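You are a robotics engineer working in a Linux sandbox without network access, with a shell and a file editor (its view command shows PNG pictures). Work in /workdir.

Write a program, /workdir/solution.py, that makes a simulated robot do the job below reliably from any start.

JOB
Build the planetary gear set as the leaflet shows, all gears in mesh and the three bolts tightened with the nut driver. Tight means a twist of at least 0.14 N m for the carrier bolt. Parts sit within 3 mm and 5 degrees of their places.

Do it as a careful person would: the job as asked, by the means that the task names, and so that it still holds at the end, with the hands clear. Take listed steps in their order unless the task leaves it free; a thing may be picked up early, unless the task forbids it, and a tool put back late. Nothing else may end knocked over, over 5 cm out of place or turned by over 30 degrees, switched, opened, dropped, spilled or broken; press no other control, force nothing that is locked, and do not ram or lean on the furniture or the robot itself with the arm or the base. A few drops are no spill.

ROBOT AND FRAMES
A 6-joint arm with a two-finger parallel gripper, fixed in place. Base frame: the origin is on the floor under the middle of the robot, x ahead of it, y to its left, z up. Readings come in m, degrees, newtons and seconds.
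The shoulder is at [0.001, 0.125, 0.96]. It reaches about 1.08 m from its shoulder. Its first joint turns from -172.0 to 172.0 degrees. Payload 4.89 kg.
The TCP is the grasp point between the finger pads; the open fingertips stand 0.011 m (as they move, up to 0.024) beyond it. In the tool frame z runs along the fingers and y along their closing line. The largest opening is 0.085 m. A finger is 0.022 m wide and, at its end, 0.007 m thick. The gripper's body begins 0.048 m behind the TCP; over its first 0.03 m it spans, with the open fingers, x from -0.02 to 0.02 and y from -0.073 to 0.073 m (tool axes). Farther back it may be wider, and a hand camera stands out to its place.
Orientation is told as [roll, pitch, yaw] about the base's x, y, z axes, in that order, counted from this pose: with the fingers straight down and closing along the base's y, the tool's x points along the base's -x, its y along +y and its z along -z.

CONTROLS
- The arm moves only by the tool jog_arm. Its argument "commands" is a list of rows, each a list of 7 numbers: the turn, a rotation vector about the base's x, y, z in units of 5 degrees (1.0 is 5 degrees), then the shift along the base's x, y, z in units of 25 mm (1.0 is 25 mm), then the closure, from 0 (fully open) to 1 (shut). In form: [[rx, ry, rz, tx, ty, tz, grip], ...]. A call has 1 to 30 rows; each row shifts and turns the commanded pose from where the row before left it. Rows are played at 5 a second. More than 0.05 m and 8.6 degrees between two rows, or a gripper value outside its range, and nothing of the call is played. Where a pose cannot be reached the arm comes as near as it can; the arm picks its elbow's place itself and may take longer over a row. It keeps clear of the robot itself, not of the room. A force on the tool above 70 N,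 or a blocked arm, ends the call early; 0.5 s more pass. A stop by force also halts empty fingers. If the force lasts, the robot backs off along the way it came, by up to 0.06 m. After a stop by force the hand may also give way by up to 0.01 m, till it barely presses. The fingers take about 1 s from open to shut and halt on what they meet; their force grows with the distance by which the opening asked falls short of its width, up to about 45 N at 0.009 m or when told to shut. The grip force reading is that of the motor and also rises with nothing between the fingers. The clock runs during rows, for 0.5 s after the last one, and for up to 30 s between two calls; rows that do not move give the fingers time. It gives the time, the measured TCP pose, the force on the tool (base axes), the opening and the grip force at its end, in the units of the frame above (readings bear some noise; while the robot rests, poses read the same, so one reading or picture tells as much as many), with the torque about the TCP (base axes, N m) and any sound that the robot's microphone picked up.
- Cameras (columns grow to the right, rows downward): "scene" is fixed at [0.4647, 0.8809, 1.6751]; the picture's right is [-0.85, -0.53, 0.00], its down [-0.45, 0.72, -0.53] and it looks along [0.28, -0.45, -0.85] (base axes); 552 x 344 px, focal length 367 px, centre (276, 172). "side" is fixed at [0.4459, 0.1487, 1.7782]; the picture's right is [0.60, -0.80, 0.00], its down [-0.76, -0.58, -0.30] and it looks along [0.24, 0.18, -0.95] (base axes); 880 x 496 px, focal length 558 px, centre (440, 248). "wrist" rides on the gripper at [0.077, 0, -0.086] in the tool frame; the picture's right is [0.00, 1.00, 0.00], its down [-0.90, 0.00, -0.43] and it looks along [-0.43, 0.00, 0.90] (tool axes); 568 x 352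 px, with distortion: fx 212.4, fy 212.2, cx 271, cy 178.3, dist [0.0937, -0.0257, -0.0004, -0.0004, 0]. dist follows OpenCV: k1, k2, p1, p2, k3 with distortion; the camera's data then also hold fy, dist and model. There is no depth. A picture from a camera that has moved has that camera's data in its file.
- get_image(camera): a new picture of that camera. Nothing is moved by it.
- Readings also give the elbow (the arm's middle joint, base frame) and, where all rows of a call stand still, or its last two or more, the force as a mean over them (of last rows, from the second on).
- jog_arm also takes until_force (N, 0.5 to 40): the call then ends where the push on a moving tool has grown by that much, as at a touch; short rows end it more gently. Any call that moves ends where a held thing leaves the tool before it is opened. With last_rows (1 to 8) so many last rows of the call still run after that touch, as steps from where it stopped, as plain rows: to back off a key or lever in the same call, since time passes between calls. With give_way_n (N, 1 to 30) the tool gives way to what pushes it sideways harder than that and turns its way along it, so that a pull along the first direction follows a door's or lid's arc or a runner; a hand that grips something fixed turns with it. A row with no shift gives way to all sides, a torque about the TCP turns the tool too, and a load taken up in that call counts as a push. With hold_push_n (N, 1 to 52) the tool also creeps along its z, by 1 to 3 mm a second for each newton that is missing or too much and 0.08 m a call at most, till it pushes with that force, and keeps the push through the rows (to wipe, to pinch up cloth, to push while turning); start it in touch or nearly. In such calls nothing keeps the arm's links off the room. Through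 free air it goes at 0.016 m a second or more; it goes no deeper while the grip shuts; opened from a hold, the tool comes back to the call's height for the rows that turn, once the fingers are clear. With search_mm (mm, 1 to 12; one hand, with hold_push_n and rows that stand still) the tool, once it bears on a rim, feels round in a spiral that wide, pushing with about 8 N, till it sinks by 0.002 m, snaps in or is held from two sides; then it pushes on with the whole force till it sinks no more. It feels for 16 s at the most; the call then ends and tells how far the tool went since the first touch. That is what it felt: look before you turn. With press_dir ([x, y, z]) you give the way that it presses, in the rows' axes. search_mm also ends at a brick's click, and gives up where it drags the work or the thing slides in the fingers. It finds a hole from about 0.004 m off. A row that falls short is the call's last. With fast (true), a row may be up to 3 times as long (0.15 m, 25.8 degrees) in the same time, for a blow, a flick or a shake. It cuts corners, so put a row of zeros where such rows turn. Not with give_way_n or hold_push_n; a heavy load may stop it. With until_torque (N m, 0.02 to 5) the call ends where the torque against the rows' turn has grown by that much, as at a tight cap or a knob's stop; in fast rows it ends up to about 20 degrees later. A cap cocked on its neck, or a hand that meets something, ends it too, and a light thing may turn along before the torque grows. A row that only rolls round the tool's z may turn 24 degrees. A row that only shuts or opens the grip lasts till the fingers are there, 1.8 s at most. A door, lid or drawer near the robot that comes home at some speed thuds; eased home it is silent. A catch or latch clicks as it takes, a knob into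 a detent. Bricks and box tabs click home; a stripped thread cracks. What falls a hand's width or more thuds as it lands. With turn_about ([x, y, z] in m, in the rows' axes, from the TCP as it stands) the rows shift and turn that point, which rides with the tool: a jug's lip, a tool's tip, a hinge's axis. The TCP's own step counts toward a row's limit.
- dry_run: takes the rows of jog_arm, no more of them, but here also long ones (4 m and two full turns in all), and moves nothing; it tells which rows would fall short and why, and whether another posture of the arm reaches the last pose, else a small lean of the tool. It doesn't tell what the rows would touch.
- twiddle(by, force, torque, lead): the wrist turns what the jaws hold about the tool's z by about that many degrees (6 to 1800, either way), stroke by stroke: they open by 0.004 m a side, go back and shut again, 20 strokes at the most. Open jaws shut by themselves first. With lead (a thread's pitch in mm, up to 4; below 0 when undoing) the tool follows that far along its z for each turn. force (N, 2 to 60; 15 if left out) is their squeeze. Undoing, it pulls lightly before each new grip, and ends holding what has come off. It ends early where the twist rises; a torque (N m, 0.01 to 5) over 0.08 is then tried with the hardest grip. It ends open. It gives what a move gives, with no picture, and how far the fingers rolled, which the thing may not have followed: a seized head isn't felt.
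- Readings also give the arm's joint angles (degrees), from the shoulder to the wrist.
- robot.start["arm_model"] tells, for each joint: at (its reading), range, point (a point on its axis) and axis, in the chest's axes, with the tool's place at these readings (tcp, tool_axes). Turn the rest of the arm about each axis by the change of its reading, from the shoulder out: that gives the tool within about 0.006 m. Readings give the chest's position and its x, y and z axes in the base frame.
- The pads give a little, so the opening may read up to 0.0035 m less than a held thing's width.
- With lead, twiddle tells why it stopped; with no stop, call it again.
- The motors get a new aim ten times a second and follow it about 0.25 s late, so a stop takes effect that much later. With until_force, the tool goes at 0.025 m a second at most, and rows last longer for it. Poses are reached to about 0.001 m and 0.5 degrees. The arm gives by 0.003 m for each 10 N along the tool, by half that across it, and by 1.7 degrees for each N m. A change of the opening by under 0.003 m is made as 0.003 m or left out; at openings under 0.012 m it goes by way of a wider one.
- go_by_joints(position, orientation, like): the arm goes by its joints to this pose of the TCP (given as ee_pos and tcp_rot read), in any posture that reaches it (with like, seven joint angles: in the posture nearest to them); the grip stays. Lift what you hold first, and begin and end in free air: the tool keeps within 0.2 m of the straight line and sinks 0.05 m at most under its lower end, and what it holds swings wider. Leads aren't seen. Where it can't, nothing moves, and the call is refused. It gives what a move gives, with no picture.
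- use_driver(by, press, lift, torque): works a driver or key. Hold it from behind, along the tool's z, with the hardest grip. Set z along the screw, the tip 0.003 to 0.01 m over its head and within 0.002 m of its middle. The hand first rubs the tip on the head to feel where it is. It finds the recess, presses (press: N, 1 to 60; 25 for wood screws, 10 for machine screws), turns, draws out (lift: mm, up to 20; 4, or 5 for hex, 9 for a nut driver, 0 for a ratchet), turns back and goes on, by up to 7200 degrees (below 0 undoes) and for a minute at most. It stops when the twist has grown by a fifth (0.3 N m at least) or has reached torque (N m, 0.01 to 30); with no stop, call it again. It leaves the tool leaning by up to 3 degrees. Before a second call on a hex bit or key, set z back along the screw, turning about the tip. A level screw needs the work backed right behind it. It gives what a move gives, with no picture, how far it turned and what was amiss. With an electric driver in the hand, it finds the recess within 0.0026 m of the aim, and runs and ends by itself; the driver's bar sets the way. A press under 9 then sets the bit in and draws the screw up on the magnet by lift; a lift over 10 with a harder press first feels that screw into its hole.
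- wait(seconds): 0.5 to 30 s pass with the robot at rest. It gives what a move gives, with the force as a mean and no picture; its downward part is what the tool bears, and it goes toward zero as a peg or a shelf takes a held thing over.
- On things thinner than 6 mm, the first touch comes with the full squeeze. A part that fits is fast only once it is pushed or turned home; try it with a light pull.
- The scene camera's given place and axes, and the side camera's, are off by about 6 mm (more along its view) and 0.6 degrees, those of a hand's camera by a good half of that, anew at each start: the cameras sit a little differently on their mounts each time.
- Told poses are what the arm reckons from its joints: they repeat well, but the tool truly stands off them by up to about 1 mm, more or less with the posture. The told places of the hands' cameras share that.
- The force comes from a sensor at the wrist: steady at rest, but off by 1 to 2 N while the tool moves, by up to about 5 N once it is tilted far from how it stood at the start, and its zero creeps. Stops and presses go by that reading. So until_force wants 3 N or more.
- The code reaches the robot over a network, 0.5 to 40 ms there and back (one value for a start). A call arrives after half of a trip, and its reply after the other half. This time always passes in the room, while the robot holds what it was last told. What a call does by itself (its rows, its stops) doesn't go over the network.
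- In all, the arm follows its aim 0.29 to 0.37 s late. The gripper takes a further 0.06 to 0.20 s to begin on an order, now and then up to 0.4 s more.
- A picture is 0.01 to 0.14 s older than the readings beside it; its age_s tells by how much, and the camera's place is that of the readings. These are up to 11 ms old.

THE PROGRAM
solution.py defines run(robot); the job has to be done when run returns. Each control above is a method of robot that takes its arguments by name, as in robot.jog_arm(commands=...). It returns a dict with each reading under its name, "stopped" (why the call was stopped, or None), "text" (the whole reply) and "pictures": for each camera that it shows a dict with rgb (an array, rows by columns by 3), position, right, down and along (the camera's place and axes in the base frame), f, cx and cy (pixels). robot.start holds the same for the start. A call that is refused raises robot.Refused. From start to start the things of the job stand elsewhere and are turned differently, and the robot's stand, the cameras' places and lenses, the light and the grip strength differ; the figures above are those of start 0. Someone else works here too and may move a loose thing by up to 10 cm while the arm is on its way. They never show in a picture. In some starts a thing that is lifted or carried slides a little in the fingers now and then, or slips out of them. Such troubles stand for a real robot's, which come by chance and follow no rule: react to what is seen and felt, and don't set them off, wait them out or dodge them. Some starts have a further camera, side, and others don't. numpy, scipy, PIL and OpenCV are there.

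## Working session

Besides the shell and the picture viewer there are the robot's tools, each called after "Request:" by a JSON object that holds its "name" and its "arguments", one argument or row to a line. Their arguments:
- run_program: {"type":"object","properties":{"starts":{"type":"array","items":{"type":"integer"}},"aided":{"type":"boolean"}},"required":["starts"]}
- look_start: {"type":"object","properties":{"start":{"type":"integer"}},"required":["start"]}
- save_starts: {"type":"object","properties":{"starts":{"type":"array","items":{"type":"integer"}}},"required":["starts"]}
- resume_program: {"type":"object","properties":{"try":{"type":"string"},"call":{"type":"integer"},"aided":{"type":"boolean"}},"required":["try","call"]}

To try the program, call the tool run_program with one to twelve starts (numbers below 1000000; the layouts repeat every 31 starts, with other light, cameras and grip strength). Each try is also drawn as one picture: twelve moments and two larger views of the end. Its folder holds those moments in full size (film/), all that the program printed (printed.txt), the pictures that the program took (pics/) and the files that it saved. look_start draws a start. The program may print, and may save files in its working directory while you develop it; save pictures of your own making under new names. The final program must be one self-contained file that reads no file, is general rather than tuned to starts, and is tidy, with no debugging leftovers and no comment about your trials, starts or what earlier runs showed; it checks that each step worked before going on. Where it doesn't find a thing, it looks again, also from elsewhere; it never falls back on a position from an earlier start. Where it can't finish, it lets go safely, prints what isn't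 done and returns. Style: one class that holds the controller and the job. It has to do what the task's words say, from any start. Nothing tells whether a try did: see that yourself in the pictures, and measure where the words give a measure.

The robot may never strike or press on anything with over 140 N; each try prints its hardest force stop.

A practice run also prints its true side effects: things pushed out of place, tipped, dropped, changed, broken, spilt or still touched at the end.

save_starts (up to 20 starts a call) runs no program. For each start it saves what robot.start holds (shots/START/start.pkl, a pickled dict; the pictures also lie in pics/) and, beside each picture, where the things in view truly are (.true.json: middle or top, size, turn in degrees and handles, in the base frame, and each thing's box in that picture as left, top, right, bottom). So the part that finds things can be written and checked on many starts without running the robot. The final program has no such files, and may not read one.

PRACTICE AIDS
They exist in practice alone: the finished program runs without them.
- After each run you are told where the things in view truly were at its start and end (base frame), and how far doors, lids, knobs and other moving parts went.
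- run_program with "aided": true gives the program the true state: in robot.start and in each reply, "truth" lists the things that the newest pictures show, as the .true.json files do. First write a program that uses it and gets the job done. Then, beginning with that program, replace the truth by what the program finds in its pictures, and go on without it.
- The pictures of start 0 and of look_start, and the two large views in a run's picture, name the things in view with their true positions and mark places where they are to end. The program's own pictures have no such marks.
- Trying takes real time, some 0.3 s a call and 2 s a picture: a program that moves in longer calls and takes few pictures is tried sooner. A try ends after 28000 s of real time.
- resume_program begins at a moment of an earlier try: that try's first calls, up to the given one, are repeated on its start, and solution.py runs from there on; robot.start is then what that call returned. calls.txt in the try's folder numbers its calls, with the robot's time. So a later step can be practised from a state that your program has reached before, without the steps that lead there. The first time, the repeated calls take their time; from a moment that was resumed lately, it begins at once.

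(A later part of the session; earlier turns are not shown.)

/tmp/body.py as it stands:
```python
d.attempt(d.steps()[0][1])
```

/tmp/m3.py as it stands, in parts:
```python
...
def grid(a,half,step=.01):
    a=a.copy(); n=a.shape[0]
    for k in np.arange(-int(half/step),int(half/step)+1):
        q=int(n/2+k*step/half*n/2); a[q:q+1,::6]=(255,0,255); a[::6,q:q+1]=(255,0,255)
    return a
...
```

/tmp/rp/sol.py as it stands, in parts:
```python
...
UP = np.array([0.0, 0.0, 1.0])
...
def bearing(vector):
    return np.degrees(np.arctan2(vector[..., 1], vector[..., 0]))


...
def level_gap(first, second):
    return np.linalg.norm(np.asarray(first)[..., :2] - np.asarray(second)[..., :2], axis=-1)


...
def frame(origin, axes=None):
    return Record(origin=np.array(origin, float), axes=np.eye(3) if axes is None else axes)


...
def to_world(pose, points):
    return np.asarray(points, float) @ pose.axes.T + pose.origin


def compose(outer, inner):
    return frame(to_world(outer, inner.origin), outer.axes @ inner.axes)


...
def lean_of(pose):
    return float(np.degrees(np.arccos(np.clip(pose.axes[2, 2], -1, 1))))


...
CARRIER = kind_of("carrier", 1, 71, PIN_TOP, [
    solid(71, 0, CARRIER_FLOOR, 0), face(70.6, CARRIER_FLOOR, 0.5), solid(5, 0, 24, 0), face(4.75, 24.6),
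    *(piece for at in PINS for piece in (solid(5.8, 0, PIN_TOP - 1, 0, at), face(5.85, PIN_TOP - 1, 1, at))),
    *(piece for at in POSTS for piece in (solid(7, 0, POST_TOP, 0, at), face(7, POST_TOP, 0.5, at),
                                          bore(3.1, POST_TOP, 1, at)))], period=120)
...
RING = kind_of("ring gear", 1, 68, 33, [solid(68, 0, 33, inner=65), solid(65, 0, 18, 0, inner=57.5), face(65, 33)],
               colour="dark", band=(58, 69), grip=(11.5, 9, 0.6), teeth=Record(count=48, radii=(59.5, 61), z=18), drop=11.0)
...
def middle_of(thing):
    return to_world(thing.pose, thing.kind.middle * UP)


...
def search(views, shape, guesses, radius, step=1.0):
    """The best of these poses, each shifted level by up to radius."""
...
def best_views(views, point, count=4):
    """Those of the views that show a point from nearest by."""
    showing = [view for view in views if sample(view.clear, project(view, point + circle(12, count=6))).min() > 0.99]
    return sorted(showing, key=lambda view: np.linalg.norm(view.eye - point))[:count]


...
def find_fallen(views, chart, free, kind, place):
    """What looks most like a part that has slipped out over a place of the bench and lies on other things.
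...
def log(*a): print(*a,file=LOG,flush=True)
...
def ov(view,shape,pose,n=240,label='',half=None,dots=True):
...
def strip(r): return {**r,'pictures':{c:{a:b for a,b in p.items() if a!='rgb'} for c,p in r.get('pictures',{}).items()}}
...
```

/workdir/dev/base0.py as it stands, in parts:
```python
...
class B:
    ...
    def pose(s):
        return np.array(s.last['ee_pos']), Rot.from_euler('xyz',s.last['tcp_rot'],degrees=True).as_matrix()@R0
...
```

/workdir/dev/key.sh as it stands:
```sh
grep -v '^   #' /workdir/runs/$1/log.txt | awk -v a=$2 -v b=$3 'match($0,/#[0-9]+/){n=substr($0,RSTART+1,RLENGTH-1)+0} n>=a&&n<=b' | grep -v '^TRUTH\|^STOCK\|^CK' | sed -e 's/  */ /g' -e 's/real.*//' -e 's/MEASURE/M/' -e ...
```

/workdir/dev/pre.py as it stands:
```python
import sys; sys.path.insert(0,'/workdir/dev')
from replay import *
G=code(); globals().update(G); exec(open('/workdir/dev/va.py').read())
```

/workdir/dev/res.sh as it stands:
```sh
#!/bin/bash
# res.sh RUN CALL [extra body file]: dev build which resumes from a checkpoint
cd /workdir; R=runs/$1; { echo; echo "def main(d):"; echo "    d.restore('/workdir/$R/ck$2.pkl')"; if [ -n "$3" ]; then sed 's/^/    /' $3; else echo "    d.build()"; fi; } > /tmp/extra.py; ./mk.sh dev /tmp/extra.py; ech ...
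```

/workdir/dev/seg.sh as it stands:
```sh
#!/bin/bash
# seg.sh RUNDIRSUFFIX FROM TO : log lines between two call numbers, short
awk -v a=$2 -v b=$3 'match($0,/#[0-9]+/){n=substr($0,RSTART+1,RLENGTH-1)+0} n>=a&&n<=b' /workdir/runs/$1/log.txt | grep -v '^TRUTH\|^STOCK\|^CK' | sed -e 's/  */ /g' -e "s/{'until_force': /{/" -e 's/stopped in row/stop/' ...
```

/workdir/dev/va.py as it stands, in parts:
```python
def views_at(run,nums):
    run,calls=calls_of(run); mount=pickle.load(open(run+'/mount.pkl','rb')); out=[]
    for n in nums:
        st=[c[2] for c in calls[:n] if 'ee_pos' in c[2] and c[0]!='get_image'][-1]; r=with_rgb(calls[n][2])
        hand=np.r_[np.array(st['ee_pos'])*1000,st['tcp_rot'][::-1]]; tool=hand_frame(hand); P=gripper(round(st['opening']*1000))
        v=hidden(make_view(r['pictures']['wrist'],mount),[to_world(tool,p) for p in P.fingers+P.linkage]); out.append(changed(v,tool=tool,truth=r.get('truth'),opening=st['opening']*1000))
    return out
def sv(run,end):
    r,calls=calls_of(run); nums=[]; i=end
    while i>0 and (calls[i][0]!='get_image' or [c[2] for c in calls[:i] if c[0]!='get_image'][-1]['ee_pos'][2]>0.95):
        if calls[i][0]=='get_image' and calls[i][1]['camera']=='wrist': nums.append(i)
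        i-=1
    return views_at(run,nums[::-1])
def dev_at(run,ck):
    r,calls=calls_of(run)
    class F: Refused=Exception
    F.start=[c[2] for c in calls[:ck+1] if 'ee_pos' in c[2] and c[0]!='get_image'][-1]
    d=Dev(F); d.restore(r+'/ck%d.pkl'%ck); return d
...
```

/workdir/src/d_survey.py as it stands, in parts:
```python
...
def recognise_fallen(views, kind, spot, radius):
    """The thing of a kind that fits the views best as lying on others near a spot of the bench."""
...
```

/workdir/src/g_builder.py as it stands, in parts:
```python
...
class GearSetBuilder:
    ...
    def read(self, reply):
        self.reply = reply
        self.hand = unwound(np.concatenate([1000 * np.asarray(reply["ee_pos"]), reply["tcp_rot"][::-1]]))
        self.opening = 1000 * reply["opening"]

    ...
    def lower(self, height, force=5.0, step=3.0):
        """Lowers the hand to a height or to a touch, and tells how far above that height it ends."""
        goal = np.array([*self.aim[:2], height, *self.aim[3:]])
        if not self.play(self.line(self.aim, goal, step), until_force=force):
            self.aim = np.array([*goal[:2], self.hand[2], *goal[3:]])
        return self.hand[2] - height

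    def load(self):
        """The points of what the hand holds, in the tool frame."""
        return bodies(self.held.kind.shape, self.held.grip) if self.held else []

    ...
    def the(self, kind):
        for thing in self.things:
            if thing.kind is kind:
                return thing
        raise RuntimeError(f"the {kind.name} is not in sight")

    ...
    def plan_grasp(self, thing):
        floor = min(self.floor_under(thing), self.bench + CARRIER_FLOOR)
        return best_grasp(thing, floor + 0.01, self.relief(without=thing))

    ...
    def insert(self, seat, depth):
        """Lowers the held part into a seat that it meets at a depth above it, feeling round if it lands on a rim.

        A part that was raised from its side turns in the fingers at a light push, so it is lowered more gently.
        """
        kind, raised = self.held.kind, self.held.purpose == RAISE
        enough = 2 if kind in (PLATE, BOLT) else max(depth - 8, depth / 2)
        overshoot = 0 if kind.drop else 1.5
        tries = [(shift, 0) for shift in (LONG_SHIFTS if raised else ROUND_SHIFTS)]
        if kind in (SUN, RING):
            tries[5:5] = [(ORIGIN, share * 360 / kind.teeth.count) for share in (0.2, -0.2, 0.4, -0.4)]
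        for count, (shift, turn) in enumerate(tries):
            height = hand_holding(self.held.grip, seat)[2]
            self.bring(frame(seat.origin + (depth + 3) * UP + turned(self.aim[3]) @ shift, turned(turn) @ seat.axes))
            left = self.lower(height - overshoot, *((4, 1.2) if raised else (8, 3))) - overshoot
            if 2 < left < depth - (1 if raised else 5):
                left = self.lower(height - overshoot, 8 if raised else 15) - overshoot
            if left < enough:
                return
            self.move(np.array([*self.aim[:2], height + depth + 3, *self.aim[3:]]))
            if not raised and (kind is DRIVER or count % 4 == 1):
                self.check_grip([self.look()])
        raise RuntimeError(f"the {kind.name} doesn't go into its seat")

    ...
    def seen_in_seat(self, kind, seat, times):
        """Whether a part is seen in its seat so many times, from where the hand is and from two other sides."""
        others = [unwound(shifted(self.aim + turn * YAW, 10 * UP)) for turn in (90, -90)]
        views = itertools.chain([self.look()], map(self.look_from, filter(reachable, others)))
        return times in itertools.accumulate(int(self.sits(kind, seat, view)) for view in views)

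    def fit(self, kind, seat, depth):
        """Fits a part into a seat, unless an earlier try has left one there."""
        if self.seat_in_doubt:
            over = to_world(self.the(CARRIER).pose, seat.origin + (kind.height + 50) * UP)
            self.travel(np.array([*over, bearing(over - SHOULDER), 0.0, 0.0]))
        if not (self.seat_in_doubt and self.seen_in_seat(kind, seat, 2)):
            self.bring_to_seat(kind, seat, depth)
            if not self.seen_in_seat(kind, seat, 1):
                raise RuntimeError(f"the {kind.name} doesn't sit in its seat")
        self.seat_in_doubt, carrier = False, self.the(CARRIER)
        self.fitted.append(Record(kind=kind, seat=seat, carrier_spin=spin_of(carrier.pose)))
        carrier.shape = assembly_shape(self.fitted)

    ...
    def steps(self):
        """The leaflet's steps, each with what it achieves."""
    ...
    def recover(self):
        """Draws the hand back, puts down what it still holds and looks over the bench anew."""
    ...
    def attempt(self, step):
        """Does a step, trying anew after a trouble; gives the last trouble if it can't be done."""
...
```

```bash
cd /workdir && bash dev/seg.sh 054_start357 265 305 170;  bash dev/key.sh 054_start357 335 346 170; grep "STOCK #33" runs/054_start357/log.txt | cut -c1-400; grep CALIB runs/054_start357/log.txt; grep -A1 "TROUBLE #303" runs/054_start357/log.txt | tail -1 | grep -o "('ring[^)]*)"
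```

```text
 #265 9 [717.7 428.9 858.5] [39.4 0.3 -0.3] F [-0.1, 0.0, -3.5] M [0.0, 0.01, 0.0] op 22.0 41.5 
 #267 6 [671.7 390.5 848.7] [39.4 0.3 -0.3] F [0.1, -0.4, -3.1] M [0.07, 0.02, 0.03] op 22.0 41.7 
GRIP #268 sun gear [-0.15 -0.15 60.39] change [-0.42 -0.23 0. ] [0. 0. 0.] score 0.50 TRUE d=[-0.12 -0.83 0.31] tilt 0 dyaw -0.2
MEASURE #268 carrier 0.81 [671.01 390.58 758.31] moved [-0.05 -0.25 0. ] lean 0.0 spin 111.5 TRUE d=[0.01 0.58 1.31] tilt 0 dyaw 0.5
PHASE 0.0 [-0.54 0.22 -0.17 0.23 0.59 0.27]
 #269 2 [671. 390.5 834. ] [39.4 0.3 -0.3] F [-0.2, -0.2, -3.3] M [0.01, -0.02, 0.0] op 22.0 41.6 
 #270 8 {8} [671.4 390.5 812.8] [39.4 0.3 -0.2] F [-0.2, -0.5, -1.1] M [0.05, 0.02, 0.02] op 22.0 41.9 
INSERT #270 sun gear lowerings 1 left -0.4
 #271 1 [670.9 390.6 811.7] [38.9 0.3 -0.2] F [0.1, -0.1, -0.1] M [0.03, 0.0, 0.01] op 28.4 0.1 
 #272 5 [670.9 390.3 856.5] [38.9 0.3 -0.2] F [0.3, 0.2, -0.8] M [-0.01, 0.03, 0.0] op 28.4 0.1 
SITS #273 sun gear True 0.73 gap 0.0 clarity 0.278
CONFIRM #273 sun gear 10 TRUE d=[ 0.06 -0.64 0.81] tilt 0 dyaw -0.8 real 733s
 #274 1 [670.9 390.3 856.5] [38.9 0.3 -0.2] F [0.4, 0.4, -1.0] M [-0.03, 0.05, 0.0] op 50.4 0.1 
 #275 10 [768.2 252.6 819.9] [15.3 -0.2 0.1] F [0.1, 0.3, 0.2] M [-0.03, 0.01, 0.02] op 50.4 0.1 
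 #277 6 [710.8 237.2 810.2] [15.3 -0.2 0.1] F [0.5, 0.2, 0.1] M [-0.02, 0.06, 0.02] op 50.4 0.1 
MEASURE #278 ring gear 0.78 [727.06 177.31 757.31] moved [0.28 0.54 0.41] lean 0.0 spin -2.8 TRUE d=[0.06 0.31 1.31] tilt 0 dyaw 3.2
 #279 1 [710.8 237.3 810.2] [15.3 -0.2 0.1] F [0.5, 0.3, 0.0] M [-0.06, 0.05, 0.03] op 50.4 0.0 
 #280 9 [799.2 129.6 820.2] [12.5 0.2 0.2] F [-0.2, 0.6, -0.3] M [-0.08, -0.04, 0.01] op 50.4 0.1 
 #282 6 [740.3 116.3 832.2] [12.5 0.2 0.2] F [0.2, 0.2, -0.1] M [-0.02, 0.02, 0.01] op 50.4 0.0 
MEASURE #283 ring gear 0.78 [726.83 177.33 757.31] moved [-0.23 0.01 0. ] lean 0.0 spin -2.8 TRUE d=[-0.17 0.33 1.31] tilt 0 dyaw 3.2
PICK #283 ring gear fit cost 0.0 [739.98 116.53 765.48 12.21 0. 0. ] 23.5
 #284 1 [740.3 116.4 832.3] [12.5 0.2 0.2] F [0.5, 0.4, -0.1] M [-0.04, 0.07, 0.01] op 23.0 0.0 
 #285 2 [740.3 116.4 832.3] [12.5 0.2 0.2] F [0.4, 0.3, 0.1] M [-0.02, 0.06, 0.01] op 23.0 0.1 
 #286 23 {5.0} [740.5 117.1 765.7] [12.5 0.2 0.2] F [0.2, 0.3, 0.0] M [-0.06, 0.03, 0.01] op 23.0 0.0 
 #287 1 [740.6 116.7 765.9] [12.5 0.2 0.1] F [0.5, -1.8, 0.5] M [-0.05, -0.08, -0.03] op 10.4 41.6 
 #288 3 [740. 116.5 780.9] [12.5 0.2 -0.2] F [0.0, 0.1, -6.5] M [-0.34, -0.06, 0.0] op 10.4 41.5 
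GRIP #289 ring gear [-0.03 62.39 25.56] change [-0.26 0.21 0.36] [0.36 0.05 0.23] score 0.69 TRUE d=[ 0.43 -0.5 0.63] tilt 1 dyaw 3.0
 #290 14 [755.8 371.1 839.3] [33. 0.2 0.5] F [0.1, -0.1, -6.1] M [-0.3, -0.22, 0.0] op 10.4 41.9 
 #292 7 [704.9 337.4 821.9] [33. 0.2 0.5] F [0.2, 0.1, -5.9] M [-0.32, -0.18, 0.03] op 10.4 41.4 
GRIP #293 ring gear [-0.17 62.84 26.1 ] change [-0.14 0.45 0.54] [0.55 0.16 0.14] score 0.73 TRUE d=[0.59 0.49 0.85] tilt 0 dyaw 3.3
MEASURE #293 carrier 0.68 [671.28 390.41 758.31] moved [0.22 0.05 0. ] lean 0.0 spin 111.3 TRUE d=[0.28 0.41 1.31] tilt 0 dyaw 0.3
PHASE -0.3 [-0.62 0.17 0.68 0.26 -0.86 0.32]
 #294 2 [705.8 337.4 798.3] [33.5 0.2 0.9] F [0.3, 0.1, -5.8] M [-0.33, -0.21, 0.01] op 10.4 41.8 
 #295 4 {8} [706.3 337.5 790.6] [33.6 0. 2. ] F [0.3, 0.0, -3.3] M [-0.09, -0.06, 0.01] op 10.4 41.3 stop 4: FORCE 
 #296 2 {15} [706.2 337.5 790.2] [33.4 0.1 2.1] F [-0.8, -1.0, 3.7] M [0.19, 0.18, 0.13] op 10.4 42.0 
INSERT #296 ring gear lowerings 2 left 3.4
 #297 1 [706.5 337. 791. ] [33.4 -0.3 2.5] F [0.9, -0.3, -0.4] M [-0.04, -0.03, 0.02] op 14.0 0.3 
 #298 5 [705.5 337.1 831.1] [33.4 -0.1 0.7] F [0.1, 0.1, -0.8] M [0.01, 0.0, 0.02] op 14.0 0.1 
SITS #299 ring gear False 0.20 gap 0.6 clarity 0.026
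 #300 17 [705.3 337.9 841.6] [123.2 0.3 1. ] F [0.2, 0.0, -0.9] M [0.0, 0.02, -0.03] op 14.0 0.0 
SITS #301 ring gear False 0.42 gap 1.2 clarity 0.050
 #302 29 [705.8 337.5 842. ] [-56.6 0.3 1.1] F [0.2, 0.1, -0.8] M [0.0, 0.01, 0.02] op 14.0 0.1 
SITS #303 ring gear False 0.35 gap 0.8 clarity 0.080
CONFIRM #303 ring gear 11 TRUE d=[ 0.58 1.09 -9.69] tilt 9 dyaw -3.6 real 797s
TROUBLE #303 RuntimeError("the ring gear doesn't sit in its seat") in ['fit']
SITS #341 ring gear False 0.36 gap 0.9 clarity 0.050
SITS #343 ring gear False 0.36 gap 1.0 clarity 0.075
SITS #345 ring gear False 0.42 gap 0.5 clarity 0.043
CONFIRM #345 ring gear 11 TRUE d=[ 0.21 1.4 -10.16] tilt 9 dyaw 3.5 
TROUBLE #345 ('there is no ring gear in sight that the fingers can take') in ['fit', 'bring_to_seat', 'take']
STOCK #339 16 views; wooden block 0.85 [534 654 755] L0; carrier plate 0.80 [714 688 751] L0; carrier 0.72 [671 390 758] L0; nut driver 0.80 [752  32 825] L0; driver's stand 0.36 [752  32 750] L0; thrust bearing 0.94 [549 154 745] L0; bolt 0.59 [447 468 747] L81; bolt 0.56 [470 503 746] L74; bolt 0.54 [616 233 748] L81; bolt 0.30 [593 697 751] L80; bolt 0.23 [475 618 755] L77
CALIBRATED [0.36 2.69 0.4  0.21 0.05 0.37] 740.8141656544184
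('ring gear', [671, 389, 777], 9)
```

```bash
cd /workdir && grep -h "INSERT.*ring gear" runs/0[2-5]*/log.txt | awk '{print $6, $8}' | sort | uniq -c | awk '{printf "%s×(%s,%s) ", $1,$2,$3}'; echo; grep -h "INSERT.*sun gear" runs/0[2-5]*/log.txt | awk '{print $6, $8}' | sort | uniq -c | awk '{printf "%s×(%s,%s) ", $1,$2,$3}'
```

```text
1×(1,-0.2) 2×(1,0.1) 1×(1,0.5) 4×(1,4.0) 3×(1,4.1) 2×(1,4.3) 1×(2,2.1) 2×(2,2.4) 3×(2,2.6) 4×(2,2.7) 1×(2,2.8) 2×(2,3.0) 4×(2,3.1) 4×(2,3.2) 7×(2,3.3) 6×(2,3.4) 10×(2,3.5) 10×(2,3.6) 7×(2,3.7) 4×(2,3.8) 1×(2,3.9) 1×(3,0.9) 
5×(1,-0.0) 17×(1,-0.1) 18×(1,-0.2) 10×(1,-0.3) 9×(1,-0.4) 1×(1,-0.7) 1×(1,-0.8) 9×(1,0.0) 3×(1,0.1) 2×(1,0.2) 1×(2,-0.5) 1×(2,0.3) 1×(4,0.0) 1×(4,1.7) 1×(5,2.8) 
```

```bash
cd /workdir && cat > /tmp/t.py <<'E'
exec(open('/workdir/dev/pre.py').read())
d=dev_at('054_start357',273)
V=views_at('054_start357',[299,301,303]); c=d.the(CARRIER)
w=compose(c.pose,frame(10*UP))
import time; t=time.time()
f=recognise_fallen(V,RING,np.array([*c.pose.origin[:2],d.bench]),10); print(time.time()-t,f.score,middle_of(f),lean_of(f.pose),bearing(f.pose.axes[:,2]))
grid([ov(v,RING.shape,f.pose,n=420,dots=k) for k in (0,1) for v in V],3)
E
python3 /tmp/t.py; grep -n "def recognise_fallen" -A42 src/d_survey.py
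```

```text
3.123473882675171 0.7743802227021863 [670.9  389.24 778.11] 9.534164282215219 -92.36804795558764
126:def recognise_fallen(views, kind, spot, radius):
127-    """The thing of a kind that fits the views best as lying on others near a spot of the bench."""
128-    shape = SUN_FROM_SIDE if kind is SUN else [piece for piece in kind.shape if not piece.middle.any()]
129-    pose = search(views, shape, fallen_poses(kind, spot), radius, radius / 10)
130-    for _ in range(2):
131-        pose = refine(views, shape, pose, (3, 3, 4, 8, 8, 8), to_world(pose, kind.grip[1] * UP))
132-    possible = kind.leans or lean_of(pose) < 50
133-    return thing_of(kind, shape, pose, score_of(views, shape, pose) if possible else 0, checked=False, fallen=True)
134-
135-
136-def poses_near(thing):
137-    """Guesses of a thing's pose, turned a little either way; a lying driver may also point the other way."""
138-    turns = (0, 3, -3) if thing.kind.period else (0,)
139-    if thing.shape is DRIVER.shape:
140-        turns = (*range(-8, 9, 2), *range(172, 189, 2))
141-    return [nudged(thing.pose, np.array([0, 0, 0, 0, 0, turn]), middle_of(thing)) for turn in turns]
142-
143-
144-def settled(views, thing, floor):
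145-    """A thing that is fitted anew as resting on a floor, unless it lies on its side and is seen to be propped up."""
146-    views, lying = suited(views, thing.kind), 45 < lean_of(thing.pose) < 135
147-    pose, errors = thing.pose, np.array(thing.kind.leans) - lean_of(thing.pose)
148-    if lying and (thing.kind is not BOLT or errors.min() > 0) and np.abs(errors).min() < 10:
149-        turn = min(errors, key=abs) * unit(np.cross(UP, pose.axes[:, 2]))
150-        pose = nudged(pose, np.concatenate([ORIGIN, turn]), middle_of(thing))
151-    points = np.vstack(bodies(thing.kind.shape, pose))
152-    foot = points[points[:, 2].argmin()] if lean_of(pose) > 45 else pose.origin
153-    ray = foot - views[-1].eye
154-    shift = ray * (floor - foot[2]) / ray[2]
155-    lean = 3 * (lying and thing.kind is BOLT)
156-    slack = (2, 2, 0, lean, lean, 2 * bool(thing.kind.period or lying))
157-    pose = refine(views, thing.shape, frame(pose.origin + shift, pose.axes), slack, foot + shift)
158-    score = score_of(views, thing.shape, pose)
159-    propped = lying and foot[2] > floor + 5 and score < thing.score - 0.12
160-    return thing if propped else changed(thing, pose=pose, score=score)
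161-
162-
163-def floor_at(spot, bench, things):
164-    """The height of the level surface on which a small thing at this spot rests."""
165-    for thing in things:
166-        local = relative(thing.pose, frame(spot)).origin
167-        if thing.kind is BLOCK and level_gap(RACK_HOLES, local).min() < 7:
168-            return bench + RACK_TOP - SHANK_LENGTH
```

View /tmp/o.png

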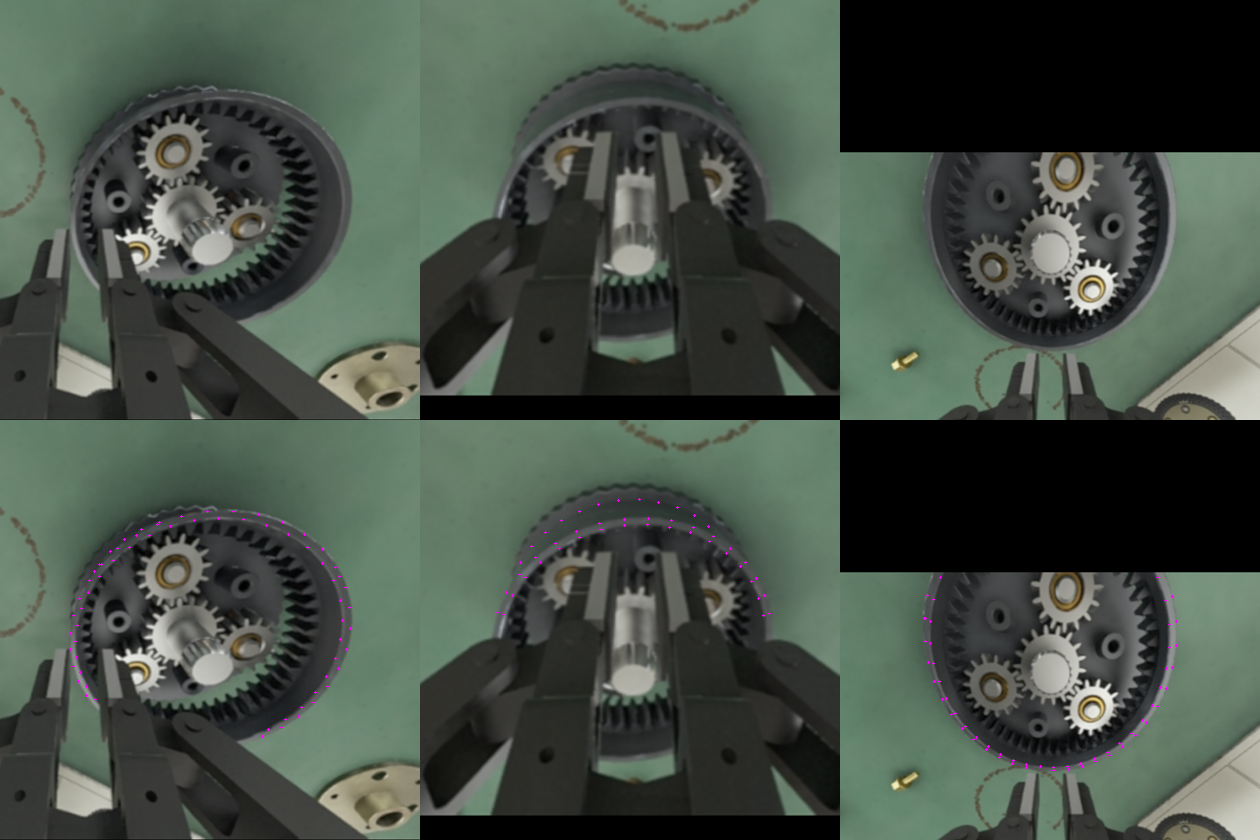

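```bash
cd /workdir && cat > /tmp/t.py <<'E'
import pickle,glob,re,numpy as np
np.set_printoptions(precision=1,suppress=True,linewidth=200)
for f in sorted(glob.glob('/workdir/runs/05[134]*/log.txt')):
    T=open(f).read(); m=re.search(r'PHASE (\S+) (.*)\n(?:   #.*\n)*INSERT #(\d+) ring gear lowerings (\d+) left (\S+)',T)
    if not m: continue
    n,k=int(m[3]),int(m[4]); C=pickle.load(open(f[:-7]+'calls.pkl','rb'))
    car=re.findall(r'MEASURE #\d+ carrier \S+ \[(.*?)\].*spin (\S+)',T[:m.start()])[-1]; c=np.array(car[0].split(),float); spin=float(car[1])
    r0=C[n-k][2]; p=np.array(r0['ee_pos'])*1000; u=(c-p)[:2]; u/=np.linalg.norm(u); v=np.array([-u[1],u[0]])
    b=np.degrees(np.arctan2(*(-u)[::-1])); s=''
    for j in range(n-k+1,n+1):
        r=C[j][2]; dF=np.array(r['contact_force'])-r0['contact_force']; dM=np.array(r['moment'])-r0['moment']; L=np.array([-dM[1],dM[0]])/dF[2]*1000
        s+=' | z %.1f F %.1f at %s Mz %.2f'%(r['ee_pos'][2]*1000-c[2]+17.5-10-24,dF[2],np.array([L@u,L@v]).round(),dM[2])
    print(f[14:-8],'b %.0f'%((b-spin)%120),np.array(m[2].strip('[] ').split(),float)[::2],s)
E
python3 /tmp/t.py
```

```text
051_start310 b 80 [4.7 3.1 1. ]  | z 11.2 F -0.2 at [-203.  146.] Mz -0.02
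051_start311 b 72 [0.5 0.1 0.3]  | z 15.5 F 0.6 at [ 63. -74.] Mz -0.02 | z 15.5 F 7.8 at [23.  0.] Mz -0.01
051_start312 b 71 [ 1.  -0.  -1.3]  | z 15.5 F -0.3 at [-78.  92.] Mz 0.00 | z 15.4 F 9.0 at [14. 10.] Mz 0.01
051_start323 b 79 [ 0.6 -0.2 -0. ]  | z 10.9 F 0.2 at [-200.  -52.] Mz 0.00
051_start324 b 70 [-1.2  0.7 -0.2]  | z 15.0 F 6.9 at [-7. 25.] Mz -0.02 | z 15.0 F 7.6 at [-4. 25.] Mz 0.01
051_start327 b 72 [ 2.5 -0.4 -0.7]  | z 15.3 F 0.6 at [117. 145.] Mz -0.01 | z 15.3 F 9.0 at [26.  8.] Mz -0.01
051_start329 b 41 [-2.7 -0.4 -2.3]  | z 14.4 F 5.5 at [ 31. -18.] Mz 0.24 | z 14.3 F 5.5 at [ 26. -14.] Mz 0.22
051_start330 b 72 [ 1.8  1.3 -1.7]  | z 15.9 F 1.2 at [38. 55.] Mz 0.00 | z 15.8 F 8.7 at [23. 10.] Mz 0.01
053_start344 b 72 [0.3 1.8 1.1]  | z 15.2 F 7.9 at [21.  2.] Mz 0.03 | z 15.2 F 8.3 at [25. -1.] Mz 0.03
053_start345 b 71 [-0.8 -0.5  0.2]  | z 15.5 F 2.7 at [ 97. -47.] Mz 0.01 | z 15.0 F 9.4 at [46. -4.] Mz 0.04
053_start346 b 48 [-0.9  0.5 -0. ]  | z 15.7 F 0.5 at [196. 108.] Mz 0.01 | z 15.6 F 8.6 at [34.  1.] Mz 0.01
053_start347 b 71 [ 0.4  1.1 -0.6]  | z 14.7 F 5.3 at [ 2. 24.] Mz 0.01 | z 14.7 F 5.9 at [11. 21.] Mz 0.02
053_start348 b 72 [ 0.  -0.6 -0.1]  | z 15.4 F 1.3 at [ 14. -39.] Mz 0.02 | z 15.3 F 9.2 at [12.  3.] Mz 0.00
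053_start349 b 48 [-2.3 -0.5 -0.1]  | z 15.4 F 1.9 at [-3. 75.] Mz 0.00 | z 15.3 F 10.3 at [11. 12.] Mz 0.03
053_start350 b 72 [ 2.3  1.9 -1.5]  | z 15.2 F 7.1 at [17. -0.] Mz -0.03 | z 15.1 F 8.3 at [17. -0.] Mz -0.01
053_start351 b 48 [-1.2  0.6 -0.1]  | z 15.5 F 0.7 at [  84. -240.] Mz 0.01 | z 15.5 F 8.7 at [ 14. -23.] Mz 0.03
054_start352 b 57 [ 1.4 -0.4  0.4]  | z 15.5 F 0.3 at [552. 549.] Mz 0.01 | z 15.4 F 9.0 at [27.  6.] Mz 0.01
054_start353 b 41 [ 0.1 -0.8  0. ]  | z 13.8 F 6.4 at [100.  33.] Mz -0.05 | z 13.6 F 6.6 at [98. 41.] Mz -0.01
054_start356 b 70 [-0.4 -0.8 -0.9]  | z 14.9 F 0.7 at [-37.  15.] Mz -0.01 | z 14.8 F 7.9 at [15.  1.] Mz 0.04
054_start357 b 72 [-0.6  0.7 -0.9]  | z 15.8 F 2.5 at [113.  -2.] Mz 0.00 | z 15.4 F 9.5 at [68.  5.] Mz 0.12
054_start359 b 72 [-2.  -0.2 -0.5]  | z 15.8 F 1.4 at [40. 46.] Mz 0.00 | z 15.7 F 8.7 at [17. 17.] Mz 0.02
054_start362 b 48 [-0.9  0.2  0.1]  | z 15.2 F 1.1 at [-20. -33.] Mz -0.02 | z 15.2 F 7.3 at [12. -3.] Mz 0.02
054_start363 b 48 [ 0.1 -1.2  0.2]  | z 15.2 F 1.1 at [15. 38.] Mz 0.00 | z 15.1 F 9.8 at [17.  4.] Mz 0.02
054_start364 b 48 [ 0.9 -0.2 -0.8]  | z 15.6 F 1.5 at [-19.  -2.] Mz 0.01 | z 15.5 F 9.4 at [  7. -12.] Mz -0.01
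```

```bash
cd /workdir && cat > /tmp/e.py <<'E'
import sys; sys.path.insert(0,'dev'); from ed import *
sub('src/g_builder.py','''            if not self.seen_in_seat(kind, seat, 1):
''','''            if not self.seen_in_seat(kind, seat, 1):
                self.slip = Record(kind=kind, place=to_world(self.the(CARRIER).pose, seat.origin * [1, 1, 0]))
''')
E
python3 /tmp/e.py; bash dev/res.sh 054_start357 273 /tmp/body.py; sed -n 1,125p src/d_survey.py
```

```text
runs/054_start357

# ---------------------------------------------------------------- the bench from above

def chart_of(low, high, cell):
    """A grid of square cells over a part of the level plane."""
    xs, ys = (np.arange(low[k], high[k], cell, dtype=np.float32) for k in (0, 1))
    points = np.stack([*np.meshgrid(xs, ys), np.zeros((len(ys), len(xs)), np.float32)], axis=-1)
    return Record(low=np.array(low[:2], float), cell=cell, points=points, size=points.shape[:2])


def cells_of(chart, points):
    """The column and row of the cells in which these points lie."""
    cells = ((np.asarray(points)[..., :2] - chart.low) / chart.cell).round().astype(np.int32)
    return np.clip(cells, 0, np.array(chart.size[::-1], np.int32) - 1)


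def look_up(chart, values, points):
    cells = cells_of(chart, points)
    return values[cells[..., 1], cells[..., 0]]


def area_of(chart, points):
    """The cells within the convex outline of some points."""
    cells = ((points[:, :2] - chart.low) / chart.cell).round().astype(np.int32)
    return cv2.fillConvexPoly(np.zeros(chart.size, np.uint8), cv2.convexHull(cells), 1) > 0


def footprint(chart, thing):
    return area_of(chart, np.vstack(bodies(thing.shape, thing.pose)))


def depth_within(chart, area):
    """The distance of each cell of an area from its border."""
    return chart.cell * np.minimum(cv2.distanceTransform(area.astype(np.uint8), cv2.DIST_L2, 5), max(chart.size))


def largest_patch(area):
    labels, count = ndimage.label(area)
    if count == 0:
        return area
    return labels == 1 + np.bincount(labels.ravel())[1:].argmax()


def colours_at(views, chart, height):
    """For each view, the colour ratios and the light of a level plane, and the cells that it sees well."""
    points = chart.points + np.float32(height * UP)
    for view in views:
        pixels = project(view, points).astype(np.float32)
        layers = cv2.remap(np.dstack([view.red, view.blue, view.light, view.clear]), pixels, None, cv2.INTER_LINEAR)
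        seen = (layers[..., 3] > 0.99) & (level_gap(points, view.eye) < 1.4 * (view.eye[2] - height))
        yield layers[..., 0], layers[..., 1], layers[..., 2], seen


def bare_bench(views, chart, height):
    """The cells in which any view sees the bench top itself."""
    bare = np.zeros(chart.size, bool)
    for red, blue, _, seen in colours_at(views, chart, height):
        bare |= seen & (np.hypot(red, blue) < 0.11)
    return largest_patch(depth_within(chart, bare) > 1.5 * chart.cell)


def colour_maps(views, chart, height):
    """Maps, from 0 to 1, of how much each cell shows the colours that the things have at their heights."""
    tests = dict(steel=lambda red, blue, light: np.minimum(np.hypot(red, blue) / 0.25, (0.55 - red) / 0.15),
                 wood=lambda red, blue, light: (red - 0.35) / 0.15,
                 brass=lambda red, blue, light: (-blue - 0.355 * red) / 0.25,
                 bronze=lambda red, blue, light: (red - 0.62) / 0.15,
                 dark=lambda red, blue, light: -light / 0.8,
                 blue=lambda red, blue, light: (blue - red - 0.4) / 0.3)
    layers = {}
    for lift, names in ((8, ("steel", "wood")), (12, ("brass", "bronze", "dark")), (20, ("brass", "dark", "blue")), (85, ("blue",))):
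        sums, count = np.zeros((len(names), *chart.size), np.float32), np.full(chart.size, 0.01, np.float32)
        for red, blue, light, seen in colours_at(views, chart, height + lift):
            bench = seen & (np.hypot(red, blue) < 0.11)
            light = light - (np.median(light[bench]) if bench.any() else 0)
            sums += [seen * np.clip(tests[name](red, blue, light), 0, 1) for name in names]
            count += seen
        layers.update({(name, lift): layer for name, layer in zip(names, sums / count)})
    return dict(steel=layers["steel", 8], wood=layers["wood", 8], bronze=layers["bronze", 12], dark=layers["dark", 12],
                brass=np.maximum(layers["brass", 12], 0.6 * layers["steel", 8]),
                brass_on_wood=np.maximum(layers["brass", 20], layers["dark", 20]),
                blue=np.maximum(layers["blue", 20], layers["blue", 85]))


def likely_spots(chart, colour, band, count):
    """The places where a colour fills a band of radii and not what lies round that band."""
    ticks = np.arange(-int((band[1] + 10) / chart.cell), int((band[1] + 10) / chart.cell) + 1) * chart.cell
    radii = np.hypot(*np.meshgrid(ticks, ticks))
    inside = (radii >= band[0]) & (radii <= band[1])
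    around = (radii >= band[0] - 20) & (radii <= band[1] + 10) & (np.abs(radii - np.clip(radii, *band)) > 4)
    response = cv2.filter2D(colour, -1, (inside / inside.sum() - around / around.sum()).astype(np.float32))
    spots = []
    while len(spots) < count and response.max() > 0.06:
        spots.append(chart.points[np.unravel_index(response.argmax(), chart.size)].astype(float))
        response[level_gap(chart.points, spots[-1]) < band[1] + 8] = 0
    return spots


def best_views(views, point, count=4):
    """Those of the views that show a point from nearest by."""
    showing = [view for view in views if sample(view.clear, project(view, point + circle(12, count=6))).min() > 0.99]
    return sorted(showing, key=lambda view: np.linalg.norm(view.eye - point))[:count]


def recognise(views, kind, shape, guesses, radius):
    """The thing of a kind that fits the views best near some guessed poses."""
    views = suited(views, kind)
    pose = search(views, shape, guesses, radius, max(1.25, radius / 12))
    lean = 8 if 45 < lean_of(pose) < 135 else 0
    pose = refine(views, shape, pose, (3, 3, 1.5, lean, lean, 8 if kind.period or lean else 0))
    return thing_of(kind, shape, pose, score_of(views, shape, pose), checked=False)


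def recognise_small(views, kind, spot, radius, guesses=()):
    """The needle bearing or bolt that fits the views best near a spot.

    The head of a lying bolt can pass for a bolt that stands on its tip, so that is the last resort.
    """
    found = recognise(views, kind, kind.shape, [*resting_poses(kind, spot), *guesses], radius)
    if kind is BOLT and found.score < 0.36:
        on_tip = recognise(views, kind, kind.shape, [frame(spot)], radius)
        return on_tip if on_tip.score > found.score + 0.2 else found
    return found
```

Request:
{"name": "resume_program", "arguments": {
  "try": "runs/054_start357",
  "call": 273,
  "aided": true
}}

```text
start 357: the program ran to its end; ended at 520 s after 26 calls; force stops 0; side effects: none; picture: runs/055_start357/film.png
truly, at the start (base frame, m): planet carrier middle [0.671, 0.39, 0.757], turned -129.0 degrees; bronze thrust washer middle [0.573, 0.721, 0.759], turned -100.0 degrees; bronze thrust washer middle [0.565, 0.674, 0.759], turned -100.0 degrees; bronze thrust washer middle [0.556, 0.626, 0.759], turned -100.0 degrees; bronze thrust washer middle [0.548, 0.579, 0.759], turned -100.0 degrees; needle bearing middle [0.432, 0.57, 0.749], turned 168.0 degrees; planet gear middle [0.499, 0.292, 0.749], turned -89.0 degrees; needle bearing middle [0.479, 0.416, 0.749], turned 99.0 degrees; planet gear middle [0.427, 0.2, 0.749], turned 166.0 degrees; needle bearing middle [0.54, 0.476, 0.749], turned 77.0 degrees; planet gear middle [0.448, 0.098, 0.749], turned 26.0 degrees; sun gear middle [0.774, 0.568, 0.768], turned 111.0 degrees; ring gear middle [0.727, 0.177, 0.756], turned 9.0 degrees; carrier plate middle [0.713, 0.688, 0.75], turned -8.0 degrees; thrust bearing middle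 [0.549, 0.155, 0.745], turned 38.0 degrees; carrier bolt middle [0.47, 0.503, 0.746], turned -130.0 degrees
truly, at the end (base frame, m): planet carrier middle [0.671, 0.39, 0.757], turned -129.0 degrees; bronze thrust washer middle [0.712, 0.384, 0.751], turned -141.0 degrees; bronze thrust washer middle [0.645, 0.358, 0.751], turned -117.0 degrees; bronze thrust washer middle [0.656, 0.428, 0.751], turned -58.0 degrees; bronze thrust washer middle [0.671, 0.391, 0.751], turned -127.0 degrees; needle bearing middle [0.711, 0.384, 0.761], turned 175.0 degrees; planet gear middle [0.711, 0.385, 0.761], turned -128.0 degrees; needle bearing middle [0.656, 0.429, 0.761], turned 77.0 degrees; planet gear middle [0.645, 0.358, 0.761], turned 64.0 degrees; needle bearing middle [0.646, 0.359, 0.761], turned 60.0 degrees; planet gear middle [0.656, 0.429, 0.761], turned 65.0 degrees; sun gear middle [0.671, 0.391, 0.78], turned 111.0 degrees; ring gear middle [0.671, 0.391, 0.766], turned 22.0 degrees; carrier plate middle [0.713, 0.688, 0.75], turned -8.0 degrees; thrust bearing middle [0.549, 0.155, 0.745], turned 38.0 degrees; carrier bolt middle [0.47, 0.503, 0.746], turned -130.0 degrees
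```

```bash
cd /workdir && cat > /tmp/body2.py <<'E'
d.seat_in_doubt=True; d.things=[t for t in d.things if t.kind is not RING]; d.slip=Record(kind=RING,place=d.the(CARRIER).pose.origin.copy())
d.recover()
d.attempt(d.steps()[0][1])
E
cat > /tmp/e.py <<'E'
import sys; sys.path.insert(0,'dev'); from ed import *
sub('src/g_builder.py','''            left = self.lower(height - overshoot, *((4, 1.2) if raised else (8, 3))) - overshoot
''','''            hanging = self.reply["moment"]
            left = self.lower(height - overshoot, *((4, 1.2) if raised else (8, 3))) - overshoot
''')
sub('src/g_builder.py','''            if left < enough:
                return
''','''            propped = kind is RING and level_gap(self.reply["moment"], hanging) > 0.5
            if left < enough and not propped:
                return
''')
sub('src/g_builder.py','''        A part that was raised from its side turns in the fingers at a light push, so it is lowered more gently.
''','''        A part that was raised from its side turns in the fingers at a light push, so it is lowered more gently.
        The ring is held by one side; a moment on the hand tells that its far side is propped on a planet.
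''')
E
python3 /tmp/e.py; bash dev/res.sh 054_start357 273 /tmp/body2.py; sed -n 168,300p src/d_survey.py
```

```text
runs/054_start357
            return bench + RACK_TOP - SHANK_LENGTH
        if thing.kind is BLOCK and abs(local[0]) < 105 and abs(local[1]) < 55:
            return bench + (PEG_TOP if level_gap(PEGS, local).min() < 11 else BLOCK_TOP)
        if thing.kind is CARRIER and level_gap(local, ORIGIN) < CARRIER.radius:
            return bench + CARRIER_FLOOR
    return bench


def find_block(views, chart, wood, bench):
    patch = largest_patch(wood > 0.5)
    if patch.sum() * chart.cell ** 2 < 8000:
        return []
    middle, size, angle = cv2.minAreaRect(chart.points[patch][:, :2].astype(np.float32))
    spot = np.array([*middle, bench])
    guesses = [frame(spot, turned(angle + 90 * (size[0] < size[1]) + turn)) for turn in (0, 180)]
    return [recognise(best_views(views, spot), BLOCK, BLOCK.shape, guesses, 8)]


def spots_for(kind, chart, maps, things, ground, count):
    """The places at which it is worth looking for a kind, given the larger things and the ground on which it may lie."""
    standing = [thing.pose.origin * [1, 1, 0] for thing in things if thing.kind is DRIVER and lean_of(thing.pose) < 45]
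    if kind is STAND and standing:
        return standing
    if kind.colour != "brass":
        return likely_spots(chart, maps[kind.colour], kind.band, count + 4)
    enclosed = depth_within(chart, depth_within(chart, ~ground) < 25) > 29
    spots = []
    for block in (footprint(chart, thing) for thing in things if thing.kind is BLOCK):
        spots += [spot for name in ("brass", "brass_on_wood") for spot in likely_spots(chart, maps[name] * block, kind.band, 3)]
        enclosed &= depth_within(chart, ~block) > 3
    return spots + likely_spots(chart, maps["brass"] * enclosed, kind.band, count + 5)


def candidates_at(views, kind, spot, fitted):
    """What a thing of a kind would be like at a spot, if any view shows the spot."""
    views = best_views(views, spot + kind.height / 2 * UP)
    shape, guesses = kind.shape, resting_poses(kind, spot)
    if not views:
        return []
    if kind is DRIVER:
        lying = changed(recognise(views, kind, DRIVER_HANDLE, guesses[1:], 11), shape=shape)
        return [recognise(views, kind, DRIVER_HANDLE, guesses[:1], 11), recognise(views, kind, shape, poses_near(lying), 5)]
    if kind is SUN:
        return [recognise(views, kind, shape, guesses[:1], 11), recognise(views, kind, SUN_FROM_SIDE, guesses[1:], 14)]
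    if kind.colour == "brass":
        return [recognise_small(views, kind, spot, 11)]
    if kind is CARRIER and fitted:
        shape = assembly_shape(fitted)
        guesses = [frame(spot, turned(fitted[-1].carrier_spin + turn)) for turn in range(-60, 60, 6)]
    return [recognise(views, kind, shape, guesses, 8)]


def racked_bolt(block, hole):
    """A bolt that hangs by its head in a hole of the block's rack."""
    pose = compose(block.pose, frame(hole + (RACK_TOP - SHANK_LENGTH) * UP))
    return thing_of(BOLT, BOLT_HEAD, pose)


def found_again(views, things):
    """Those of the things that some view shows, each fitted anew near its place."""
    showing = [(thing, best_views(views, middle_of(thing))) for thing in things if not thing.fallen]
    return [recognise(views, thing.kind, thing.shape, [thing.pose], 4) for thing, views in showing if views]


def find_things(views, chart, bench, bare, known, fitted, held):
    """The things on the bench, other than the fitted and held parts; known ones are also sought where they were."""
    def missing(kind):
        return kind.count - sum(part.kind is kind for part in (*things, *fitted, *held))

    def merit(thing):
        """Unlike clutter and the leaflet's drawings, a real part has ground all round it."""
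        return thing.score + 0.3 * look_up(chart, ground, middle_of(thing) + circle(thing.kind.radius + 20)).mean()

    maps = colour_maps(views, chart, bench)
    things = find_block(views, chart, maps["wood"], bench)
    racked = [racked_bolt(block, hole) for block in things for hole in RACK_HOLES]
    things += [bolt for bolt in found_again(views, racked) if bolt.score > 0.35]
    for group in ((CARRIER, RING, PLATE), (DRIVER,), (STAND,), (SUN, PLANET, THRUST), (WASHER,), (NEEDLE, BOLT)):
        count, candidates = sum(map(missing, group)), []
        ground = np.any([bare, *(footprint(chart, thing) for thing in things)], axis=0)
        if group[0] is WASHER:
            tall = [points for thing in things if thing.kind in (SUN, DRIVER) for points in bodies(thing.shape, thing.pose)]
            views = [hidden(view, tall) for view in views]
        for kind in filter(missing, group):
            for spot in spots_for(kind, chart, maps, things, ground, count):
                candidates += candidates_at(views, kind, spot + floor_at(spot, bench, things) * UP, fitted)
            candidates += found_again(views, [thing for thing in known if thing.kind is kind])
        for thing in sorted(candidates, key=merit, reverse=True):
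            spare = 2 * (thing.kind.colour == "brass")
            if missing(thing.kind) + spare > 0 and credible(thing, chart, bare) and not any(overlap(thing, other) for other in things):
                things.append(thing)
                gaps = level_gap(chart.points, middle_of(thing))
                for colour in maps.values():
                    colour[(gaps < thing.kind.radius + 5) & (gaps > thing.kind.band[0] - 8)] = 0
    return things


def find_fallen(views, chart, free, kind, place):
    """What looks most like a part that has slipped out over a place of the bench and lies on other things.

    Only the likeliest of the free spots that show the part's colour are tried.
    """
    colour = colour_maps(views, chart, place[2])[kind.colour] * free
    spots = place + corners(range(-140, 141, 28), range(-140, 141, 28), (0,))
    shares = look_up(chart, colour, spots[:, None] + circle(sum(kind.band) / 2)).mean(axis=1)
    spots = spots[shares > 0.2][np.argsort((level_gap(spots, place) - 150 * shares)[shares > 0.2])]
    best = thing_of(kind, kind.shape, frame(place), 0)
    for spot in spots[:4 if kind is DRIVER else 12 if kind is SUN else 28]:
        showing = best_views(views, spot + 30 * UP, 3)
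        if showing and best.score < 0.6:
            best = max(best, recognise_fallen(showing, kind, spot, 20), key=lambda thing: thing.score)
    return best


def credible(thing, chart, bare):
    """Whether a candidate fits well enough; large blue things can pass for a driver, but have no bench round them."""
    if thing.kind is DRIVER and look_up(chart, bare, middle_of(thing) + circle(48)).mean() < 0.7:
        return thing.score > 0.44
    return thing.score > (0.15 if thing.kind in (CARRIER, STAND) else 0.22)


def overlap(thing, other):
    """Whether two things would take up the same room."""
    gap = level_gap(middle_of(thing), middle_of(other))
    if other.kind is BLOCK:
        return thing.kind.radius > 20 and gap < BLOCK.radius
    if thing.kind is STAND and other.kind is DRIVER or other.kind is RING and gap + thing.kind.radius < RING.band[0]:
        return False
    return gap < 0.85 * (thing.kind.radius + other.kind.radius) + 12 * (thing.score < 0.3)
```

Request:
{"name": "resume_program", "arguments": {
  "try": "runs/054_start357",
  "call": 303,
  "aided": true
}}

```text
start 357: the program ran to its end; ended at 1006 s after 205 calls; force stops 0; side effects: none; picture: runs/056_start357/film.png
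truly, at the start (base frame, m): planet carrier middle [0.671, 0.39, 0.757], turned -129.0 degrees; bronze thrust washer middle [0.573, 0.721, 0.759], turned -100.0 degrees; bronze thrust washer middle [0.565, 0.674, 0.759], turned -100.0 degrees; bronze thrust washer middle [0.556, 0.626, 0.759], turned -100.0 degrees; bronze thrust washer middle [0.548, 0.579, 0.759], turned -100.0 degrees; needle bearing middle [0.432, 0.57, 0.749], turned 168.0 degrees; planet gear middle [0.499, 0.292, 0.749], turned -89.0 degrees; needle bearing middle [0.479, 0.416, 0.749], turned 99.0 degrees; planet gear middle [0.427, 0.2, 0.749], turned 166.0 degrees; needle bearing middle [0.54, 0.476, 0.749], turned 77.0 degrees; planet gear middle [0.448, 0.098, 0.749], turned 26.0 degrees; sun gear middle [0.774, 0.568, 0.768], turned 111.0 degrees; ring gear middle [0.727, 0.177, 0.756], turned 9.0 degrees; carrier plate middle [0.713, 0.688, 0.75], turned -8.0 degrees; thrust bearing middle [0.549, 0.155, 0.745], turned 38.0 degrees; carrier bolt middle [0.47, 0.503, 0.746], turned -130.0 degrees
truly, at the end (base frame, m): planet carrier middle [0.671, 0.39, 0.757], turned -129.0 degrees; needle bearing middle [0.711, 0.384, 0.761], turned 177.0 degrees; planet gear middle [0.711, 0.385, 0.761], turned -126.0 degrees; needle bearing middle [0.656, 0.429, 0.761], turned 74.0 degrees; planet gear middle [0.645, 0.359, 0.761], turned 64.0 degrees; needle bearing middle [0.646, 0.359, 0.761], turned 61.0 degrees; planet gear middle [0.656, 0.43, 0.761], turned 62.0 degrees; sun gear middle [0.671, 0.39, 0.78], turned 110.0 degrees; ring gear middle [0.671, 0.389, 0.777], turned 29.0 degrees; carrier plate middle [0.713, 0.688, 0.75], turned -8.0 degrees; thrust bearing middle [0.549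, 0.155, 0.745], turned 38.0 degrees; carrier bolt middle [0.47, 0.503, 0.746], turned -130.0 degrees; carrier bolt middle [0.617, 0.234, 0.747], turned -113.0 degrees; carrier bolt middle [0.447, 0.468, 0.747], turned -60.0 degrees; leaflet middle [0.944, 0.454, 0.873], turned -93.0 degrees; parts board middle [0.533, 0.655, 0.754], turned -100.0 degrees
```

```bash
cd /workdir && grep "STOCK" runs/056_start357/log.txt | grep -o "STOCK #[0-9]*\|ring gear[^;]*" | head -4;  bash dev/key.sh 056_start357 0 999 150 | head -12; cat > /tmp/t.py <<'E'
exec(open('/workdir/dev/pre.py').read())
d=dev_at('054_start357',273); d.things=[t for t in d.things if t.kind is not RING]
V=sv('054_start357',339); c=d.the(CARRIER)
f=find_fallen(V,*d.free_bench,RING,c.pose.origin); print(f.score,middle_of(f),lean_of(f.pose))
f=recognise_fallen(best_views(V,c.pose.origin+30*UP,3),RING,c.pose.origin,20); print(f.score,middle_of(f),lean_of(f.pose))
d.things.append(f); print(d.plan_grasp(f))
E
python3 /tmp/t.py
```

```text
STOCK #307
ring gear 0.80 [671 389 777] L10 FALLEN
STOCK #349
ring gear 0.78 [671 389 777] L11 FALLEN
SITS #309 ring gear False 0.35 gap 0.7 clarity 0.053
SITS #311 ring gear False 0.35 gap 1.4 clarity 0.066
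SITS #313 ring gear True 0.46 gap 0.7 clarity 0.043
CONFIRM #313 ring gear 11 TRUE d=[ 0.23 1.02 -10.43] tilt 9 dyaw 3.5 
TROUBLE #313 ('there is no ring gear in sight that the fingers can take') in ['fit', 'bring_to_seat', 'take']
SITS #351 ring gear False 0.36 gap 0.9 clarity 0.052
SITS #353 ring gear False 0.36 gap 0.9 clarity 0.073
SITS #355 ring gear False 0.47 gap 0.8 clarity 0.044
CONFIRM #355 ring gear 11 TRUE d=[ 0.24 1.52 -9.91] tilt 9 dyaw -3.7 
TROUBLE #355 ('there is no ring gear in sight that the fingers can take') in ['fit', 'bring_to_seat', 'take']
SITS #391 ring gear False 0.37 gap 0.7 clarity 0.053
SITS #393 ring gear False 0.36 gap 0.7 clarity 0.085
0.80118382939916 [670.83 388.69 777.72] 9.890587053540823
0.80118382939916 [670.83 388.69 777.72] 9.890587053540823
None
```

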